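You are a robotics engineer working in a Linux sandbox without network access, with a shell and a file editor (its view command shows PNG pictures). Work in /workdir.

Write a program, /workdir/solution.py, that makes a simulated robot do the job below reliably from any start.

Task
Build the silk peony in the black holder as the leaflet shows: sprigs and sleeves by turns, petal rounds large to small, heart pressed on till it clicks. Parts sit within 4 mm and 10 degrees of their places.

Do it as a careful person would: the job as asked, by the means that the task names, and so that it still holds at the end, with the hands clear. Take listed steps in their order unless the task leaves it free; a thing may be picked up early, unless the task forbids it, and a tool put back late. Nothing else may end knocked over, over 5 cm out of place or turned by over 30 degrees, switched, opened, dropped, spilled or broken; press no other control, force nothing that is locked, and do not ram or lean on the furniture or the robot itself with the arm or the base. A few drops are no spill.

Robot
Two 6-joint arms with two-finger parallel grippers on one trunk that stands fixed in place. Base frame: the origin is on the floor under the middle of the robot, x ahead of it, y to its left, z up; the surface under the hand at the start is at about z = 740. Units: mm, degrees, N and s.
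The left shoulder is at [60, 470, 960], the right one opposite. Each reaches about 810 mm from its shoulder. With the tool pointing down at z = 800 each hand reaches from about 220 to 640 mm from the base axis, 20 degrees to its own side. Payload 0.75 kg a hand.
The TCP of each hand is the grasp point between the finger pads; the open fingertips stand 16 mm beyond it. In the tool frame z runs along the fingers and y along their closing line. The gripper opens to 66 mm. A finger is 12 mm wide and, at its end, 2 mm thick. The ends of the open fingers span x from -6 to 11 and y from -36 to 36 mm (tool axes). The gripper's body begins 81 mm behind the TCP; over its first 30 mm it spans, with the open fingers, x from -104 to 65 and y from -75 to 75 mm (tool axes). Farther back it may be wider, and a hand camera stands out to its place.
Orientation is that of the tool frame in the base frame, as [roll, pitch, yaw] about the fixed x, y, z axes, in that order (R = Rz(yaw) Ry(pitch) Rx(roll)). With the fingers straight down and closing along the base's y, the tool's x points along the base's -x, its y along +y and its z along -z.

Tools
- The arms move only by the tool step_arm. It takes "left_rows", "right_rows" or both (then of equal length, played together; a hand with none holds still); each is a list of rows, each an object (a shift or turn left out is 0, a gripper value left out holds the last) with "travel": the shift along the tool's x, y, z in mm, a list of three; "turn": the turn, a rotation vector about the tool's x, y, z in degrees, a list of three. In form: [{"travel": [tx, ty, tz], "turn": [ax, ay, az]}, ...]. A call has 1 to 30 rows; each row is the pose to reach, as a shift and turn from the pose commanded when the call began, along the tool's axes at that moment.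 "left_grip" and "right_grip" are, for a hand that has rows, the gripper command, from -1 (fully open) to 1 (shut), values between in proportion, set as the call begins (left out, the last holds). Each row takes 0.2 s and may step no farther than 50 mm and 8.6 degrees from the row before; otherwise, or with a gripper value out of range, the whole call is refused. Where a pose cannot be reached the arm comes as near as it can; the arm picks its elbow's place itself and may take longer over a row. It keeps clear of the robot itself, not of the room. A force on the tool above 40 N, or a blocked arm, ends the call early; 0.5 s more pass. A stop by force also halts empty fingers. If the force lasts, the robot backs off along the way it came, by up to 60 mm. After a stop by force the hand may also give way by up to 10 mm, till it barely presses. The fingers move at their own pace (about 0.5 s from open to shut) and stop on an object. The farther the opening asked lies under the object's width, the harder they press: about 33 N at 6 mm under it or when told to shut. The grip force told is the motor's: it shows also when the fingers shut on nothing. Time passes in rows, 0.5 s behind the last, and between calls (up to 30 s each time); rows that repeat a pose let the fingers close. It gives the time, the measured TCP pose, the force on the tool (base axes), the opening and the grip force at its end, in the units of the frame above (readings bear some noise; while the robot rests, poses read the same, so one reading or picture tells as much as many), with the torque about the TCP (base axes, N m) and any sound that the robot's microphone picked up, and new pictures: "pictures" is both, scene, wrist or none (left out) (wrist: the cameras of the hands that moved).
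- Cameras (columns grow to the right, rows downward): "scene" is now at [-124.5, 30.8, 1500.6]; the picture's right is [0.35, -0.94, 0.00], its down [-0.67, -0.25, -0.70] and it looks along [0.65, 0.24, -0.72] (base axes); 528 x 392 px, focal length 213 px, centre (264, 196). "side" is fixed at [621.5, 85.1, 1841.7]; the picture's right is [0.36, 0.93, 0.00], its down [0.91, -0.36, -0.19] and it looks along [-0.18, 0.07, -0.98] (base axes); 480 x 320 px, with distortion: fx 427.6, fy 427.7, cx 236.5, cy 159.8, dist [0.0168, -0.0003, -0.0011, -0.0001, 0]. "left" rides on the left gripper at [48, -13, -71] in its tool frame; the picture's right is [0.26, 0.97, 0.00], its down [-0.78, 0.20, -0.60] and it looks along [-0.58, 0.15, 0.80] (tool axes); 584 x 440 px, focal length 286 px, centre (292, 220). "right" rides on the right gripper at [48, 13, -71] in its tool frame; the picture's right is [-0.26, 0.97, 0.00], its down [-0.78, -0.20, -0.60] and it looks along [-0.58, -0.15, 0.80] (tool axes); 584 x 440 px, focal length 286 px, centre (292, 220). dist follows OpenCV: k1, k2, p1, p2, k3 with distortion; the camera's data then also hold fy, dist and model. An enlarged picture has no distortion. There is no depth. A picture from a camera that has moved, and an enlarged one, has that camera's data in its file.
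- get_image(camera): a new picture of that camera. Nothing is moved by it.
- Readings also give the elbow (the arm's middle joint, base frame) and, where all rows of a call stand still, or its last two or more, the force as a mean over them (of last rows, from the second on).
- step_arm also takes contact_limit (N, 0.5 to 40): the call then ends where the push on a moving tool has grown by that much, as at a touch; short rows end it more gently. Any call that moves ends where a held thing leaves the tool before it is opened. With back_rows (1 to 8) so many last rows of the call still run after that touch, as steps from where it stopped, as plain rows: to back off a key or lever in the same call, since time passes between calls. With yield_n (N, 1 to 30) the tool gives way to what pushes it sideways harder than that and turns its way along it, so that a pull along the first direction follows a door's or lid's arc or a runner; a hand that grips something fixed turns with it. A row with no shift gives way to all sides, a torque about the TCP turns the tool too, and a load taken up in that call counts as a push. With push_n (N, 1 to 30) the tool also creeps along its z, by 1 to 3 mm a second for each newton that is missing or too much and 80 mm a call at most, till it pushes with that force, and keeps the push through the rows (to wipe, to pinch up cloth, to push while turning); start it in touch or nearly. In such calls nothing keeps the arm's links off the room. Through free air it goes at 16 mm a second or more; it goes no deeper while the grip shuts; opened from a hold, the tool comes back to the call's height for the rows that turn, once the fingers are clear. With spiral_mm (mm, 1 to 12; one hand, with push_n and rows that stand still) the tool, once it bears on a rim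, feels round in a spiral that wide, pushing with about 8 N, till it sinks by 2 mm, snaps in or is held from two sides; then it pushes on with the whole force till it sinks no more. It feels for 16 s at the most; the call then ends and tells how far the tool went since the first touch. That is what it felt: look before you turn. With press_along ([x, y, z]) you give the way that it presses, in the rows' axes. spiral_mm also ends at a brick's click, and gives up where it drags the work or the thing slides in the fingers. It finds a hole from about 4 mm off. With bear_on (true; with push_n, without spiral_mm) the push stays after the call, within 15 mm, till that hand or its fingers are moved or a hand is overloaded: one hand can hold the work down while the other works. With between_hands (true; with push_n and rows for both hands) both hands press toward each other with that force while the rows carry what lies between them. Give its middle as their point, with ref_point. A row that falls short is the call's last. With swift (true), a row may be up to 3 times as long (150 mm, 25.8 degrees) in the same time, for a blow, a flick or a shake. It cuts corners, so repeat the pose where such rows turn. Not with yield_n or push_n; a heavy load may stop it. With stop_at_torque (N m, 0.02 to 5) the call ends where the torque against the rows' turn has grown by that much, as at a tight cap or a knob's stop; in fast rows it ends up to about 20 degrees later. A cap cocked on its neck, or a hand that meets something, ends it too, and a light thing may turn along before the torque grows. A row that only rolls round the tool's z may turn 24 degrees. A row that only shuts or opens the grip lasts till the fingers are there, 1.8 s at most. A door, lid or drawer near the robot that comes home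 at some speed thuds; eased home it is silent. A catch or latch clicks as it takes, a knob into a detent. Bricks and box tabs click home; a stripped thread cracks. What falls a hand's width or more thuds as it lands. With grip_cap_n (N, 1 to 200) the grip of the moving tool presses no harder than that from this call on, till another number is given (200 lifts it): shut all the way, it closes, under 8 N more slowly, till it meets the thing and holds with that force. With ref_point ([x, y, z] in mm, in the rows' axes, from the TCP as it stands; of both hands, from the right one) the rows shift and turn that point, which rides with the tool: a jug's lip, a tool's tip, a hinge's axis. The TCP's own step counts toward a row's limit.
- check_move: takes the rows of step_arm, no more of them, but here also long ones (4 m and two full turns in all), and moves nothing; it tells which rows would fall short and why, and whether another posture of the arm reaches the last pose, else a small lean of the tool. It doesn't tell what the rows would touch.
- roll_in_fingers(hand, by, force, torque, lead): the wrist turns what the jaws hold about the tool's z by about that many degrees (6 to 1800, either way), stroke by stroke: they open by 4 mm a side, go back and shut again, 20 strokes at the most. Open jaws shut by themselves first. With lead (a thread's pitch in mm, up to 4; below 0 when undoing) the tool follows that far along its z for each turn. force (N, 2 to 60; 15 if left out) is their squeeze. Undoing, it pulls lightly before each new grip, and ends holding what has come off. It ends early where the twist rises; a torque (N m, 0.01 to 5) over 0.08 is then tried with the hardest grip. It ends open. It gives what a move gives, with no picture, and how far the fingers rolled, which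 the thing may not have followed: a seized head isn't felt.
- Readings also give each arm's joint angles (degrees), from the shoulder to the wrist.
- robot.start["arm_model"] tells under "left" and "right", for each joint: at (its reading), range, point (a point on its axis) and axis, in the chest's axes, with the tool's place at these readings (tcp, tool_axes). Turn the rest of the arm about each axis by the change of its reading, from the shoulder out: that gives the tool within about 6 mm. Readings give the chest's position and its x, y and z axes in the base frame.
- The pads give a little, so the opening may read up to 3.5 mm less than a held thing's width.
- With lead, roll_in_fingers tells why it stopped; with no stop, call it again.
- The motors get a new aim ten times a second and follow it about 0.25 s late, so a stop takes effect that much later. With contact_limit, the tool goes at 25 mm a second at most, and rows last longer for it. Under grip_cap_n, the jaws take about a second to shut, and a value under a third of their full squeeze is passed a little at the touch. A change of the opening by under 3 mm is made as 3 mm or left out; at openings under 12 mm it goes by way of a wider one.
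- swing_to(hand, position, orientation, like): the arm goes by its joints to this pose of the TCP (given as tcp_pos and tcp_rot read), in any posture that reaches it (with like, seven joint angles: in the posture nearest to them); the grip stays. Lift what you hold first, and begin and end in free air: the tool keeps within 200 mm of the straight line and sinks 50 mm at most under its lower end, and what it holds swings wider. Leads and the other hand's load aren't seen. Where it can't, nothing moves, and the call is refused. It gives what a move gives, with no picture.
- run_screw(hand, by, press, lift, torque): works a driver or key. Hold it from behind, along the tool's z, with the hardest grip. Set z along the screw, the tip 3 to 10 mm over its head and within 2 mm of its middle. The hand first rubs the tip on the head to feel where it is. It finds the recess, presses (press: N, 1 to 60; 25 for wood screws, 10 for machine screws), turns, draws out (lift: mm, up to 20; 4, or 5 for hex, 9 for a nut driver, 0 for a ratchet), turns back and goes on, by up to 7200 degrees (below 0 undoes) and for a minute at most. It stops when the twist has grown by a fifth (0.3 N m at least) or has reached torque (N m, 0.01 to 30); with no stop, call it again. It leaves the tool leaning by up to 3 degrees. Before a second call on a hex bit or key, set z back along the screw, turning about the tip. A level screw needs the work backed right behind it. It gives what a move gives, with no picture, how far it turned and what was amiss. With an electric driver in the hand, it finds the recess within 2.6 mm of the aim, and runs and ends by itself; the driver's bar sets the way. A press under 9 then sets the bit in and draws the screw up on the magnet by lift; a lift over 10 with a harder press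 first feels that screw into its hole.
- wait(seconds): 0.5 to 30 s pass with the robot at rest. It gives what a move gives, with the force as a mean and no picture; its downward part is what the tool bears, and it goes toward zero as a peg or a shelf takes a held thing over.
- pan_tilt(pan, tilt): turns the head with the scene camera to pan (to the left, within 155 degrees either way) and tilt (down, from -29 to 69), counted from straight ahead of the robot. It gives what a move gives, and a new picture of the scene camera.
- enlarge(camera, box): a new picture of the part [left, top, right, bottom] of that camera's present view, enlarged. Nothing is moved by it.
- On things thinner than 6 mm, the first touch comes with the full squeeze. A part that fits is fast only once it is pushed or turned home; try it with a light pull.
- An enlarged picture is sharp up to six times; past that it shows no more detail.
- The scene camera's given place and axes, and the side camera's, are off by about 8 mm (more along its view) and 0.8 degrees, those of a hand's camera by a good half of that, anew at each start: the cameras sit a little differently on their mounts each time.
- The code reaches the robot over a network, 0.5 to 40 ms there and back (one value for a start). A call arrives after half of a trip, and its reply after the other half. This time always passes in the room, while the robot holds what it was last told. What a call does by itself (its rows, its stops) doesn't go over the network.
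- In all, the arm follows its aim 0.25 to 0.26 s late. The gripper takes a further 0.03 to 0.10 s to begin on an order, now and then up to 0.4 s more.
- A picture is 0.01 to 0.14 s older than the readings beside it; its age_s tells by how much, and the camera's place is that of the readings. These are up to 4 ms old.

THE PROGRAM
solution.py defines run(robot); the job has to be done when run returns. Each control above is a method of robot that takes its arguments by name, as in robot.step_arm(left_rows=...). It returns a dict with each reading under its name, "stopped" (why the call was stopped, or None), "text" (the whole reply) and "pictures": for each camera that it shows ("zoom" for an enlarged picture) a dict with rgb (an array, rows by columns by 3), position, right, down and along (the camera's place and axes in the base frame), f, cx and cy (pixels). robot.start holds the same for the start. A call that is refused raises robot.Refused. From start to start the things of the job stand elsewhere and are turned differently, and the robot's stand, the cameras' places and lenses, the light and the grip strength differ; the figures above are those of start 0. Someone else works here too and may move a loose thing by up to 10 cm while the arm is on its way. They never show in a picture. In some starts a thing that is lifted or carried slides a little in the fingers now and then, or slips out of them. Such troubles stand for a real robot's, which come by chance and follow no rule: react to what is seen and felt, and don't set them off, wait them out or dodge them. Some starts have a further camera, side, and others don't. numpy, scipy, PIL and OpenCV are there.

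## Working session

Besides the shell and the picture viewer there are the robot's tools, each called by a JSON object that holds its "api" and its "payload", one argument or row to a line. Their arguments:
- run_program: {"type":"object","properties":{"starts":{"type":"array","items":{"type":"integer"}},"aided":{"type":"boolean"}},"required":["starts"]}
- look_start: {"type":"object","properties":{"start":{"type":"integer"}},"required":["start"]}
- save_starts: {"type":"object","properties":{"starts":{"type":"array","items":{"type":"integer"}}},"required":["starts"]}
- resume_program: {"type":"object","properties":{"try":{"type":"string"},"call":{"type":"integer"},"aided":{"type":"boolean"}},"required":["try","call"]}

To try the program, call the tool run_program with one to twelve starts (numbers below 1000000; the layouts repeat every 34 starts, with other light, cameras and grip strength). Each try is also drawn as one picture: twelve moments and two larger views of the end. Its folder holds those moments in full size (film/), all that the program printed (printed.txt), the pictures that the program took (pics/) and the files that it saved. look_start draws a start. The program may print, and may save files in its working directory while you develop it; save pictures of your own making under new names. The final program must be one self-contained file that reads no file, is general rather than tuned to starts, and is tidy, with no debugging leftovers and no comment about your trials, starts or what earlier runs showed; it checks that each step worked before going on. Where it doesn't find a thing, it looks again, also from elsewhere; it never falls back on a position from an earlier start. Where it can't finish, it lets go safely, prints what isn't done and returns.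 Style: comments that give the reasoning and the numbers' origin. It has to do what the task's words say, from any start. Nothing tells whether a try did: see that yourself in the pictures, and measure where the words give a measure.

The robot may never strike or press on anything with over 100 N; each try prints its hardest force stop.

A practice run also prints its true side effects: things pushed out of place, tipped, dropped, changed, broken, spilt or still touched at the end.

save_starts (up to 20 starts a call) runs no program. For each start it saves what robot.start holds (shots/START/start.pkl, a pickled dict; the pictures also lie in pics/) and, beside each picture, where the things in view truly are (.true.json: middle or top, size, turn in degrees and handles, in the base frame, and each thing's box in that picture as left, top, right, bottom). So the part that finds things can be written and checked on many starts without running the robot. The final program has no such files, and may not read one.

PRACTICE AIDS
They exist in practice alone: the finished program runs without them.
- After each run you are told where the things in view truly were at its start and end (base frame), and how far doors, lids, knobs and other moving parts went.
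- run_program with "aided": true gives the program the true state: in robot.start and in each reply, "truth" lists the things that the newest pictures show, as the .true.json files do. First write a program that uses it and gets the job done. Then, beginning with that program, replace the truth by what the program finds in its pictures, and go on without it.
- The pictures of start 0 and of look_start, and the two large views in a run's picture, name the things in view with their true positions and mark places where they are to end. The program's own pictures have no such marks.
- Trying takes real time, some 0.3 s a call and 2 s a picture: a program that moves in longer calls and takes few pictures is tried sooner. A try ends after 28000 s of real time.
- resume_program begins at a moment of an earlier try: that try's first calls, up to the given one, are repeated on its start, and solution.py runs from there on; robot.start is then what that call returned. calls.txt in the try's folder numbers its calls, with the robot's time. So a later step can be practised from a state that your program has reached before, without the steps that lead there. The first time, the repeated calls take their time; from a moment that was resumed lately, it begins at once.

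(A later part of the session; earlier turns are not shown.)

{"api": "run_program", "payload": {
  "starts": [329,330,331,332,333,334,335,336,337,338]
}}

```text
start 329: the program ran to its end; ended at 1558 s after 1143 calls; force stops 0; side effects: none; picture: runs/094_start329/film.png
truly, at the start (base frame, mm): stem holder middle [505.0, 105.0, 760.0], turned -100.0 degrees; flower stem middle [326.0, 201.0, 757.0], turned -179.0 degrees; leaf sprig middle [376.0, -182.0, 746.0], turned -96.0 degrees; stem sleeve middle [418.0, 81.0, 751.0], turned -54.0 degrees; leaf sprig middle [473.0, -124.0, 746.0], turned -90.0 degrees; stem sleeve middle [326.0, 61.0, 751.0], turned 1.0 degrees; leaf sprig middle [600.0, -145.0, 746.0], turned -64.0 degrees; stem sleeve middle [337.0, -328.0, 751.0], turned -154.0 degrees; calyx middle [405.0, -103.0, 746.0], turned 19.0 degrees; petal round middle [612.0, 434.0, 747.0], turned -128.0 degrees; petal round middle [440.0, 260.0, 751.0], turned -89.0 degrees; petal round middle [427.0, 413.0, 754.0], turned 146.0 degrees; petal round middle [609.0, 231.0, 754.0], turned -95.0 degrees; petal round middle [591.0, -20.0, 753.0], turned -173.0 degrees; petal round middle [390.0, 23.0, 752.0], turned 172.0 degrees; petal round middle [498.0, -3.0, 750.0], turned 79.0 degrees
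truly, at the end (base frame, mm): stem holder middle [505.0, 105.0, 760.0], turned -100.0 degrees; flower stem middle [505.0, 105.0, 868.0], turned -79.0 degrees; leaf sprig middle [505.0, 105.0, 849.0], turned 168.0 degrees; stem sleeve middle [505.0, 106.0, 863.0], turned -92.0 degrees; leaf sprig middle [506.0, 105.0, 818.0], turned -58.0 degrees; stem sleeve middle [504.0, 105.0, 832.0], turned 22.0 degrees; leaf sprig middle [505.0, 105.0, 879.0], turned -136.0 degrees; stem sleeve middle [505.0, 106.0, 893.0], turned -75.0 degrees; calyx middle [506.0, 105.0, 910.0], turned 34.0 degrees; petal round middle [505.0, 105.0, 923.0], turned -161.0 degrees; petal round middle [505.0, 105.0, 935.0], turned -85.0 degrees; petal round middle [505.0, 105.0, 945.0], turned 145.0 degrees; petal round middle [505.0, 105.0, 953.0], turned -97.0 degrees; petal round middle [504.0, 105.0, 959.0], turned -142.0 degrees; petal round middle [504.0, 105.0, 965.0], turned 158.0 degrees; petal round middle [505.0, 105.0, 971.0], turned 80.0 degrees
The peony is built, and its heart has clicked home.

start 330: the program ran to its end; ended at 1509 s after 1144 calls; force stops 0; side effects: none; picture: runs/094_start330/film.png
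truly, at the start (base frame, mm): stem holder middle [520.0, 218.0, 760.0], turned -84.0 degrees; flower stem middle [339.0, 311.0, 757.0], turned 174.0 degrees; leaf sprig middle [443.0, -95.0, 746.0], turned -90.0 degrees; stem sleeve middle [352.0, 58.0, 759.0], turned -175.0 degrees; leaf sprig middle [516.0, -70.0, 746.0], turned -92.0 degrees; stem sleeve middle [306.0, 74.0, 751.0], turned 94.0 degrees; leaf sprig middle [633.0, -80.0, 746.0], turned -99.0 degrees; stem sleeve middle [390.0, -220.0, 751.0], turned -106.0 degrees; calyx middle [427.0, 26.0, 746.0], turned -109.0 degrees; petal round middle [559.0, 554.0, 747.0], turned -90.0 degrees; petal round middle [474.0, 367.0, 751.0], turned -64.0 degrees; petal round middle [418.0, 591.0, 754.0], turned -146.0 degrees; petal round middle [648.0, 313.0, 754.0], turned 75.0 degrees; petal round middle [650.0, 113.0, 753.0], turned 62.0 degrees; petal round middle [438.0, 105.0, 752.0], turned 116.0 degrees; petal round middle [544.0, 119.0, 750.0], turned 88.0 degrees
truly, at the end (base frame, mm): stem holder middle [520.0, 218.0, 760.0], turned -84.0 degrees; flower stem middle [520.0, 218.0, 868.0], turned -67.0 degrees; leaf sprig middle [520.0, 218.0, 818.0], turned -62.0 degrees; stem sleeve middle [519.0, 218.0, 863.0], turned -138.0 degrees; leaf sprig middle [520.0, 218.0, 849.0], turned 1.0 degrees; leaf sprig middle [520.0, 218.0, 879.0], turned -123.0 degrees; calyx middle [520.0, 218.0, 910.0], turned -94.0 degrees; petal round middle [519.0, 218.0, 923.0], turned -128.0 degrees; petal round middle [519.0, 218.0, 935.0], turned -78.0 degrees; petal round middle [520.0, 218.0, 945.0], turned 179.0 degrees; petal round middle [519.0, 218.0, 953.0], turned 125.0 degrees; petal round middle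 [519.0, 218.0, 959.0], turned 103.0 degrees; petal round middle [519.0, 218.0, 965.0], turned 85.0 degrees; petal round middle [520.0, 218.0, 971.0], turned 64.0 degrees; stamen ring middle [520.0, 218.0, 976.0], turned -87.0 degrees; flower heart middle [520.0, 218.0, 987.0], turned 118.0 degrees
The peony is built, and its heart has clicked home.

start 331: the program ran to its end; ended at 1997 s after 1466 calls; force stops 0; side effects: none; picture: runs/094_start331/film.png
truly, at the start (base frame, mm): stem holder middle [479.0, 44.0, 760.0], turned 54.0 degrees; flower stem middle [364.0, 86.0, 757.0], turned 174.0 degrees; leaf sprig middle [443.0, -295.0, 746.0], turned -90.0 degrees; stem sleeve middle [370.0, -128.0, 759.0], turned -61.0 degrees; leaf sprig middle [509.0, -330.0, 746.0], turned -78.0 degrees; stem sleeve middle [447.0, -145.0, 751.0], turned 47.0 degrees; leaf sprig middle [604.0, -294.0, 746.0], turned -82.0 degrees; stem sleeve middle [334.0, -465.0, 751.0], turned 172.0 degrees; calyx middle [538.0, -260.0, 746.0], turned -179.0 degrees; petal round middle [754.0, 391.0, 747.0], turned -39.0 degrees; petal round middle [489.0, 210.0, 751.0], turned 3.0 degrees; petal round middle [476.0, 350.0, 754.0], turned -35.0 degrees; petal round middle [617.0, 175.0, 754.0], turned -7.0 degrees; petal round middle [638.0, -84.0, 753.0], turned 6.0 degrees; petal round middle [442.0, -86.0, 752.0], turned 21.0 degrees; petal round middle [540.0, -77.0, 750.0], turned 36.0 degrees
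truly, at the end (base frame, mm): stem holder middle [479.0, 44.0, 760.0], turned 54.0 degrees; flower stem middle [480.0, 44.0, 868.0], turned -84.0 degrees; leaf sprig middle [480.0, 44.0, 818.0], turned -69.0 degrees; stem sleeve middle [480.0, 44.0, 832.0], turned -6.0 degrees; leaf sprig middle [480.0, 44.0, 849.0], turned 167.0 degrees; stem sleeve middle [479.0, 45.0, 863.0], turned 40.0 degrees; leaf sprig middle [479.0, 44.0, 879.0], turned -156.0 degrees; stem sleeve middle [479.0, 44.0, 893.0], turned -68.0 degrees; calyx middle [479.0, 45.0, 910.0], turned -133.0 degrees; petal round middle [479.0, 44.0, 923.0], turned -87.0 degrees; petal round middle [480.0, 44.0, 935.0], turned 6.0 degrees; petal round middle [480.0, 44.0, 945.0], turned -27.0 degrees; petal round middle [480.0, 44.0, 953.0], turned -23.0 degrees; petal round middle [480.0, 45.0, 959.0], turned 67.0 degrees; petal round middle [480.0, 44.0, 965.0], turned 34.0 degrees; petal round middle [480.0, 44.0, 971.0], turned 41.0 degrees
Trying again, since the 70 mm petal round is not where it was, or stands on its head.
Trying again, since the 70 mm petal round was not gripped.
The peony is built, and its heart has clicked home.

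start 332: the program ran to its end; ended at 1401 s after 1111 calls; force stops 0; side effects: none; picture: runs/094_start332/film.png
truly, at the start (base frame, mm): stem holder middle [482.0, 142.0, 760.0], turned 142.0 degrees; flower stem middle [343.0, 213.0, 757.0], turned -176.0 degrees; leaf sprig middle [453.0, -197.0, 746.0], turned -90.0 degrees; stem sleeve middle [416.0, 37.0, 751.0], turned 164.0 degrees; leaf sprig middle [517.0, -196.0, 746.0], turned -84.0 degrees; stem sleeve middle [381.0, -127.0, 745.0], turned 98.0 degrees; leaf sprig middle [610.0, -236.0, 746.0], turned -87.0 degrees; stem sleeve middle [457.0, -306.0, 751.0], turned 13.0 degrees; calyx middle [515.0, -328.0, 746.0], turned -9.0 degrees; petal round middle [703.0, 444.0, 747.0], turned -2.0 degrees; petal round middle [455.0, 328.0, 751.0], turned -3.0 degrees; petal round middle [493.0, 463.0, 754.0], turned -74.0 degrees; petal round middle [602.0, 304.0, 754.0], turned -173.0 degrees; petal round middle [612.0, -51.0, 753.0], turned -173.0 degrees; petal round middle [440.0, -44.0, 752.0], turned -98.0 degrees; petal round middle [518.0, -28.0, 750.0], turned 62.0 degrees
truly, at the end (base frame, mm): 
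Trying again, since the right arm stopped short: stopped in row 6 (right hand): the held thing left the tool; the commanded pose is now the measured one.
Trying again, since the left arm stopped short: stopped in row 14 (left hand): the held thing left the tool; the commanded pose is now the measured one.
Trying again, since the 84 mm petal round is not where it was, or stands on its head.
Trying again, since the 84 mm petal round is not where it was, or stands on its head.
Trying again, since the 84 mm petal round is not where it was, or stands on its head.
Trying again, since the 84 mm petal round is not where it was, or stands on its head.
Trying again, since the 84 mm petal round is not where it was, or stands on its head.
Trying again, since the 84 mm petal round is not where it was, or stands on its head.
Trying again, since the 84 mm petal round is not where it was, or stands on its head.
Trying again, since the 84 mm petal round is not where it was, or stands on its head.
Trying again, since the 84 mm petal round is not where it was, or stands on its head.
Trying again, since the 84 mm petal round is not where it was, or stands on its head.
Not finished: the 84 mm petal round is not where it was, or stands on its head. Still to go on: 84 mm petal round, 70 mm petal round, 56 mm petal round, 42 mm petal round, stamen, heart

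start 333: the program ran to its end; ended at 1989 s after 1437 calls; force stops 0; side effects: none; picture: runs/094_start333/film.png
truly, at the start (base frame, mm): stem holder middle [415.0, 90.0, 760.0], turned -119.0 degrees; flower stem middle [289.0, 149.0, 757.0], turned 173.0 degrees; leaf sprig middle [385.0, -286.0, 746.0], turned -97.0 degrees; stem sleeve middle [415.0, -29.0, 751.0], turned 8.0 degrees; leaf sprig middle [447.0, -248.0, 746.0], turned -88.0 degrees; stem sleeve middle [271.0, -176.0, 751.0], turned -146.0 degrees; leaf sprig middle [504.0, -279.0, 746.0], turned -93.0 degrees; stem sleeve middle [320.0, -363.0, 751.0], turned 113.0 degrees; calyx middle [555.0, -177.0, 746.0], turned 63.0 degrees; petal round middle [664.0, 416.0, 747.0], turned -18.0 degrees; petal round middle [421.0, 241.0, 751.0], turned -88.0 degrees; petal round middle [508.0, 399.0, 754.0], turned -179.0 degrees; petal round middle [543.0, 174.0, 754.0], turned -3.0 degrees; petal round middle [555.0, 0.0, 753.0], turned 9.0 degrees; petal round middle [392.0, -116.0, 752.0], turned 67.0 degrees; petal round middle [521.0, -88.0, 750.0], turned 1.0 degrees
truly, at the end (base frame, mm): stem holder middle [415.0, 90.0, 760.0], turned -119.0 degrees; flower stem middle [416.0, 90.0, 868.0], turned -85.0 degrees; leaf sprig middle [416.0, 90.0, 849.0], turned -169.0 degrees; stem sleeve middle [415.0, 90.0, 863.0], turned -116.0 degrees; leaf sprig middle [416.0, 90.0, 818.0], turned -53.0 degrees; stem sleeve middle [416.0, 90.0, 832.0], turned -107.0 degrees; leaf sprig middle [416.0, 90.0, 879.0], turned -119.0 degrees; stem sleeve middle [415.0, 90.0, 893.0], turned 65.0 degrees; calyx middle [416.0, 91.0, 910.0], turned 43.0 degrees; petal round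 middle [416.0, 90.0, 923.0], turned -61.0 degrees; petal round middle [416.0, 89.0, 935.0], turned -102.0 degrees; petal round middle [416.0, 90.0, 945.0], turned 145.0 degrees; petal round middle [416.0, 90.0, 953.0], turned 40.0 degrees; petal round middle [416.0, 90.0, 959.0], turned 2.0 degrees; petal round middle [416.0, 90.0, 965.0], turned 83.0 degrees; petal round middle [416.0, 89.0, 971.0], turned -59.0 degrees
Trying again, since the underside of the stamen is not in sight.
Trying again, since the underside of the stamen is not in sight.
Trying again, since the heart did not go in.
The peony is built, and its heart has clicked home.

start 334: the program ran to its end; ended at 1559 s after 1115 calls; force stops 0; side effects: none; picture: runs/094_start334/film.png
truly, at the start (base frame, mm): stem holder middle [595.0, 99.0, 760.0], turned -66.0 degrees; flower stem middle [358.0, 202.0, 757.0], turned 180.0 degrees; leaf sprig middle [412.0, -223.0, 746.0], turned 90.0 degrees; stem sleeve middle [440.0, 79.0, 751.0], turned 93.0 degrees; leaf sprig middle [473.0, -219.0, 746.0], turned 94.0 degrees; stem sleeve middle [327.0, -55.0, 751.0], turned 111.0 degrees; leaf sprig middle [636.0, -153.0, 746.0], turned -50.0 degrees; stem sleeve middle [330.0, -357.0, 751.0], turned 110.0 degrees; calyx middle [476.0, -206.0, 753.0], turned -37.0 degrees; petal round middle [752.0, 436.0, 747.0], turned 136.0 degrees; petal round middle [482.0, 285.0, 751.0], turned 132.0 degrees; petal round middle [476.0, 447.0, 754.0], turned 133.0 degrees; petal round middle [622.0, 271.0, 754.0], turned 100.0 degrees; petal round middle [627.0, -33.0, 753.0], turned 15.0 degrees; petal round middle [437.0, -62.0, 752.0], turned 61.0 degrees; petal round middle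 [527.0, -46.0, 750.0], turned -63.0 degrees
truly, at the end (base frame, mm): stem holder middle [595.0, 99.0, 760.0], turned -66.0 degrees; flower stem middle [595.0, 99.0, 868.0], turned -73.0 degrees; leaf sprig middle [594.0, 100.0, 818.0], turned 146.0 degrees; stem sleeve middle [595.0, 100.0, 832.0], turned 120.0 degrees; leaf sprig middle [595.0, 100.0, 849.0], turned 18.0 degrees; stem sleeve middle [595.0, 100.0, 863.0], turned 140.0 degrees; leaf sprig middle [595.0, 100.0, 879.0], turned -93.0 degrees; stem sleeve middle [595.0, 99.0, 893.0], turned -155.0 degrees; calyx middle [595.0, 99.0, 910.0], turned -13.0 degrees; petal round middle [595.0, 100.0, 923.0], turned 105.0 degrees; petal round middle [595.0, 100.0, 935.0], turned 137.0 degrees; petal round middle [595.0, 100.0, 945.0], turned 119.0 degrees; petal round middle [595.0, 100.0, 953.0], turned 83.0 degrees; petal round middle [595.0, 99.0, 959.0], turned 54.0 degrees; petal round middle [595.0, 99.0, 965.0], turned 80.0 degrees; petal round middle [595.0, 99.0, 971.0], turned -77.0 degrees
Trying again, since the calyx was not gripped.
The peony is built, and its heart has clicked home.

start 335: the program ran to its end; ended at 1763 s after 1256 calls; force stops 0; side effects: none; picture: runs/094_start335/film.png
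truly, at the start (base frame, mm): stem holder middle [468.0, 80.0, 760.0], turned -95.0 degrees; flower stem middle [306.0, 141.0, 757.0], turned 180.0 degrees; leaf sprig middle [393.0, -245.0, 746.0], turned -90.0 degrees; stem sleeve middle [371.0, 5.0, 751.0], turned 175.0 degrees; leaf sprig middle [464.0, -259.0, 746.0], turned -81.0 degrees; leaf sprig middle [546.0, -289.0, 746.0], turned -72.0 degrees; stem sleeve middle [456.0, -361.0, 751.0], turned -15.0 degrees; calyx middle [305.0, -362.0, 746.0], turned -155.0 degrees; petal round middle [663.0, 378.0, 747.0], turned -50.0 degrees; petal round middle [423.0, 251.0, 751.0], turned -64.0 degrees; petal round middle [380.0, 411.0, 754.0], turned 64.0 degrees; petal round middle [580.0, 210.0, 754.0], turned -108.0 degrees; petal round middle [602.0, -22.0, 753.0], turned 77.0 degrees; petal round middle [404.0, -59.0, 752.0], turned 174.0 degrees; petal round middle [566.0, 78.0, 750.0], turned -149.0 degrees; stamen ring middle [605.0, -156.0, 748.0], turned 19.0 degrees
truly, at the end (base frame, mm): stem holder middle [468.0, 80.0, 760.0], turned -95.0 degrees; flower stem middle [468.0, 80.0, 868.0], turned -82.0 degrees; leaf sprig middle [468.0, 80.0, 818.0], turned -49.0 degrees; stem sleeve middle [468.0, 80.0, 832.0], turned -170.0 degrees; leaf sprig middle [468.0, 80.0, 849.0], turned -171.0 degrees; stem sleeve middle [468.0, 79.0, 863.0], turned -139.0 degrees; leaf sprig middle [468.0, 80.0, 879.0], turned 87.0 degrees; stem sleeve middle [467.0, 80.0, 893.0], turned 33.0 degrees; calyx middle [468.0, 79.0, 910.0], turned -149.0 degrees; petal round middle [468.0, 80.0, 923.0], turned -82.0 degrees; petal round middle [468.0, 80.0, 935.0], turned -62.0 degrees; petal round middle [468.0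, 80.0, 945.0], turned 70.0 degrees; petal round middle [467.0, 80.0, 953.0], turned -110.0 degrees; petal round middle [468.0, 79.0, 959.0], turned 78.0 degrees; petal round middle [467.0, 80.0, 965.0], turned 129.0 degrees; petal round middle [468.0, 80.0, 971.0], turned -152.0 degrees
Trying again, since the sprig did not go in.
The peony is built, and its heart has clicked home.

start 336: the program ran to its end; ended at 1488 s after 1075 calls; force stops 0; side effects: none; picture: runs/094_start336/film.png
truly, at the start (base frame, mm): stem holder middle [432.0, 204.0, 760.0], turned -14.0 degrees; flower stem middle [308.0, 229.0, 757.0], turned -170.0 degrees; leaf sprig middle [384.0, -97.0, 746.0], turned -102.0 degrees; stem sleeve middle [372.0, 120.0, 751.0], turned 94.0 degrees; leaf sprig middle [592.0, -160.0, 746.0], turned -73.0 degrees; leaf sprig middle [480.0, -190.0, 746.0], turned -108.0 degrees; stem sleeve middle [320.0, -251.0, 751.0], turned -148.0 degrees; calyx middle [554.0, 78.0, 746.0], turned 17.0 degrees; petal round middle [552.0, 513.0, 747.0], turned -17.0 degrees; petal round middle [425.0, 363.0, 751.0], turned -179.0 degrees; petal round middle [334.0, 508.0, 754.0], turned 159.0 degrees; petal round middle [560.0, 348.0, 754.0], turned -18.0 degrees; petal round middle [604.0, -14.0, 753.0], turned -34.0 degrees; petal round middle [393.0, 29.0, 752.0], turned 128.0 degrees; petal round middle [546.0, 144.0, 750.0], turned 71.0 degrees; stamen ring middle [517.0, -47.0, 748.0], turned -12.0 degrees
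truly, at the end (base frame, mm): stem holder middle [432.0, 204.0, 760.0], turned -14.0 degrees; flower stem middle [432.0, 204.0, 868.0], turned -90.0 degrees; leaf sprig middle [433.0, 204.0, 818.0], turned -49.0 degrees; leaf sprig middle [433.0, 204.0, 879.0], turned 72.0 degrees; stem sleeve middle [433.0, 204.0, 863.0], turned 156.0 degrees; leaf sprig middle [433.0, 203.0, 849.0], turned 29.0 degrees; calyx middle [432.0, 204.0, 910.0], turned 89.0 degrees; petal round middle [433.0, 204.0, 923.0], turned -60.0 degrees; petal round middle [432.0, 204.0, 935.0], turned 172.0 degrees; petal round middle [433.0, 203.0, 945.0], turned 162.0 degrees; petal round middle [433.0, 203.0, 953.0], turned -41.0 degrees; petal round middle [433.0, 203.0, 959.0], turned -56.0 degrees; petal round middle [433.0, 204.0, 965.0], turned 144.0 degrees; petal round middle [433.0, 204.0, 971.0], turned 148.0 degrees; stamen ring middle [433.0, 203.0, 976.0], turned -2.0 degrees; flower heart middle [433.0, 204.0, 987.0], turned 6.0 degrees
Trying again, since the sprig is not where it was, or stands on its head.
The peony is built, and its heart has clicked home.

start 337: the program ran to its end; ended at 2195 s after 1426 calls; force stops 0; side effects: peony round4 on the floor; peony round5 on the floor; picture: runs/094_start337/film.png
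truly, at the start (base frame, mm): stem holder middle [527.0, -9.0, 760.0], turned -177.0 degrees; flower stem middle [308.0, 52.0, 757.0], turned 180.0 degrees; leaf sprig middle [400.0, -384.0, 746.0], turned -93.0 degrees; stem sleeve middle [426.0, -136.0, 751.0], turned 28.0 degrees; leaf sprig middle [471.0, -333.0, 746.0], turned -86.0 degrees; stem sleeve middle [390.0, -185.0, 751.0], turned -13.0 degrees; leaf sprig middle [538.0, -371.0, 746.0], turned -94.0 degrees; stem sleeve middle [272.0, -476.0, 751.0], turned 77.0 degrees; calyx middle [658.0, -311.0, 746.0], turned -99.0 degrees; petal round middle [622.0, 317.0, 747.0], turned -150.0 degrees; petal round middle [422.0, 173.0, 751.0], turned -84.0 degrees; petal round middle [376.0, 307.0, 754.0], turned 79.0 degrees; petal round middle [557.0, 149.0, 754.0], turned -18.0 degrees; petal round middle [574.0, -180.0, 753.0], turned 3.0 degrees; petal round middle [424.0, -5.0, 752.0], turned 179.0 degrees; petal round middle [491.0, -118.0, 750.0], turned 93.0 degrees
truly, at the end (base frame, mm): 
Trying again, since the 122 mm petal round is not where it was, or stands on its head.
Trying again, since the underside of the 56 mm petal round is not in sight.
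Trying again, since the round is not in its place.
Trying again, since the round is not in its place.
Trying again, since the 70 mm petal round is not in sight.
Trying again, since the 70 mm petal round is not in sight.
Trying again, since the 70 mm petal round is not in sight.
Trying again, since the 70 mm petal round is not in sight.
Trying again, since the 70 mm petal round is not in sight.
Trying again, since the 70 mm petal round is not in sight.
Trying again, since the 70 mm petal round is not in sight.
Trying again, since the 70 mm petal round is not in sight.
Not finished: the 70 mm petal round is not in sight. Still to go on: 70 mm petal round, 56 mm petal round, 42 mm petal round, stamen, heart

start 338: the program ran to its end; ended at 1738 s after 1226 calls; force stops 0; side effects: none; picture: runs/094_start338/film.png
truly, at the start (base frame, mm): stem holder middle [487.0, -9.0, 760.0], turned 89.0 degrees; flower stem middle [306.0, 170.0, 757.0], turned -177.0 degrees; leaf sprig middle [377.0, -283.0, 746.0], turned -101.0 degrees; stem sleeve middle [267.0, 0.0, 751.0], turned 108.0 degrees; leaf sprig middle [455.0, -272.0, 746.0], turned -78.0 degrees; stem sleeve middle [315.0, -179.0, 759.0], turned 176.0 degrees; leaf sprig middle [577.0, -244.0, 746.0], turned 73.0 degrees; stem sleeve middle [314.0, -300.0, 759.0], turned -90.0 degrees; calyx middle [404.0, 84.0, 746.0], turned 11.0 degrees; petal round middle [499.0, 369.0, 747.0], turned -93.0 degrees; petal round middle [414.0, 178.0, 751.0], turned -1.0 degrees; petal round middle [368.0, 367.0, 754.0], turned -178.0 degrees; petal round middle [576.0, 117.0, 754.0], turned -19.0 degrees; petal round middle [593.0, -11.0, 753.0], turned 2.0 degrees; petal round middle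 [394.0, -124.0, 752.0], turned 171.0 degrees; petal round middle [469.0, -140.0, 750.0], turned -6.0 degrees
truly, at the end (base frame, mm): stem holder middle [487.0, -9.0, 760.0], turned 89.0 degrees; flower stem middle [487.0, -9.0, 868.0], turned -86.0 degrees; leaf sprig middle [487.0, -9.0, 818.0], turned -50.0 degrees; stem sleeve middle [487.0, -9.0, 832.0], turned 151.0 degrees; leaf sprig middle [486.0, -9.0, 849.0], turned 13.0 degrees; stem sleeve middle [486.0, -9.0, 863.0], turned -162.0 degrees; leaf sprig middle [488.0, -9.0, 879.0], turned 72.0 degrees; stem sleeve middle [486.0, -9.0, 893.0], turned 14.0 degrees; calyx middle [486.0, -9.0, 910.0], turned 7.0 degrees; petal round middle [486.0, -10.0, 923.0], turned -100.0 degrees; petal round middle [486.0, -10.0, 935.0], turned 19.0 degrees; petal round middle [486.0, -9.0, 945.0], turned -178.0 degrees; petal round middle [486.0, -9.0, 953.0], turned -52.0 degrees; petal round middle [486.0, -9.0, 959.0], turned 99.0 degrees; petal round middle [486.0, -9.0, 965.0], turned 155.0 degrees; petal round middle [486.0, -9.0, 971.0], turned 49.0 degrees
Trying again, since the sprig is not where it was, or stands on its head.
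Trying again, since the sleeve cannot be held over its place.
Trying again, since the sleeve cannot be held over its place.
Trying again, since the 84 mm petal round is not where it was, or stands on its head.
The peony is built, and its heart has clicked home.
```

```bash
cd /workdir; ls runs/094_start337 runs/094_start337/film | head -40; cat runs/094_start337/printed.txt | head -30; wc -l src/*.py solution.py
```

```text
runs/094_start337:
calls.txt
film
film.png
pics
printed.txt
solution.py

runs/094_start337/film:
00_0s.png
01_46s.png
02_91s.png
03_210s.png
04_328s.png
05_506s.png
06_694s.png
07_855s.png
08_1060s.png
09_1450s.png
10_1788s.png
11_2195s.png
Trying again, since the 122 mm petal round is not where it was, or stands on its head.
Trying again, since the underside of the 56 mm petal round is not in sight.
Trying again, since the round is not in its place.
Trying again, since the round is not in its place.
Trying again, since the 70 mm petal round is not in sight.
Trying again, since the 70 mm petal round is not in sight.
Trying again, since the 70 mm petal round is not in sight.
Trying again, since the 70 mm petal round is not in sight.
Trying again, since the 70 mm petal round is not in sight.
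Trying again, since the 70 mm petal round is not in sight.
Trying again, since the 70 mm petal round is not in sight.
Trying again, since the 70 mm petal round is not in sight.
Not finished: the 70 mm petal round is not in sight. Still to go on: 70 mm petal round, 56 mm petal round, 42 mm petal round, stamen, heart
   113 src/10_base.py
   209 src/20_arm.py
   274 src/30_survey.py
   120 src/35_close.py
    82 src/40_calibrate.py
   178 src/50_room.py
   396 src/70_job.py
   409 src/80_flower.py
    26 src/dev_head.py
  1762 solution.py
  3569 total
```

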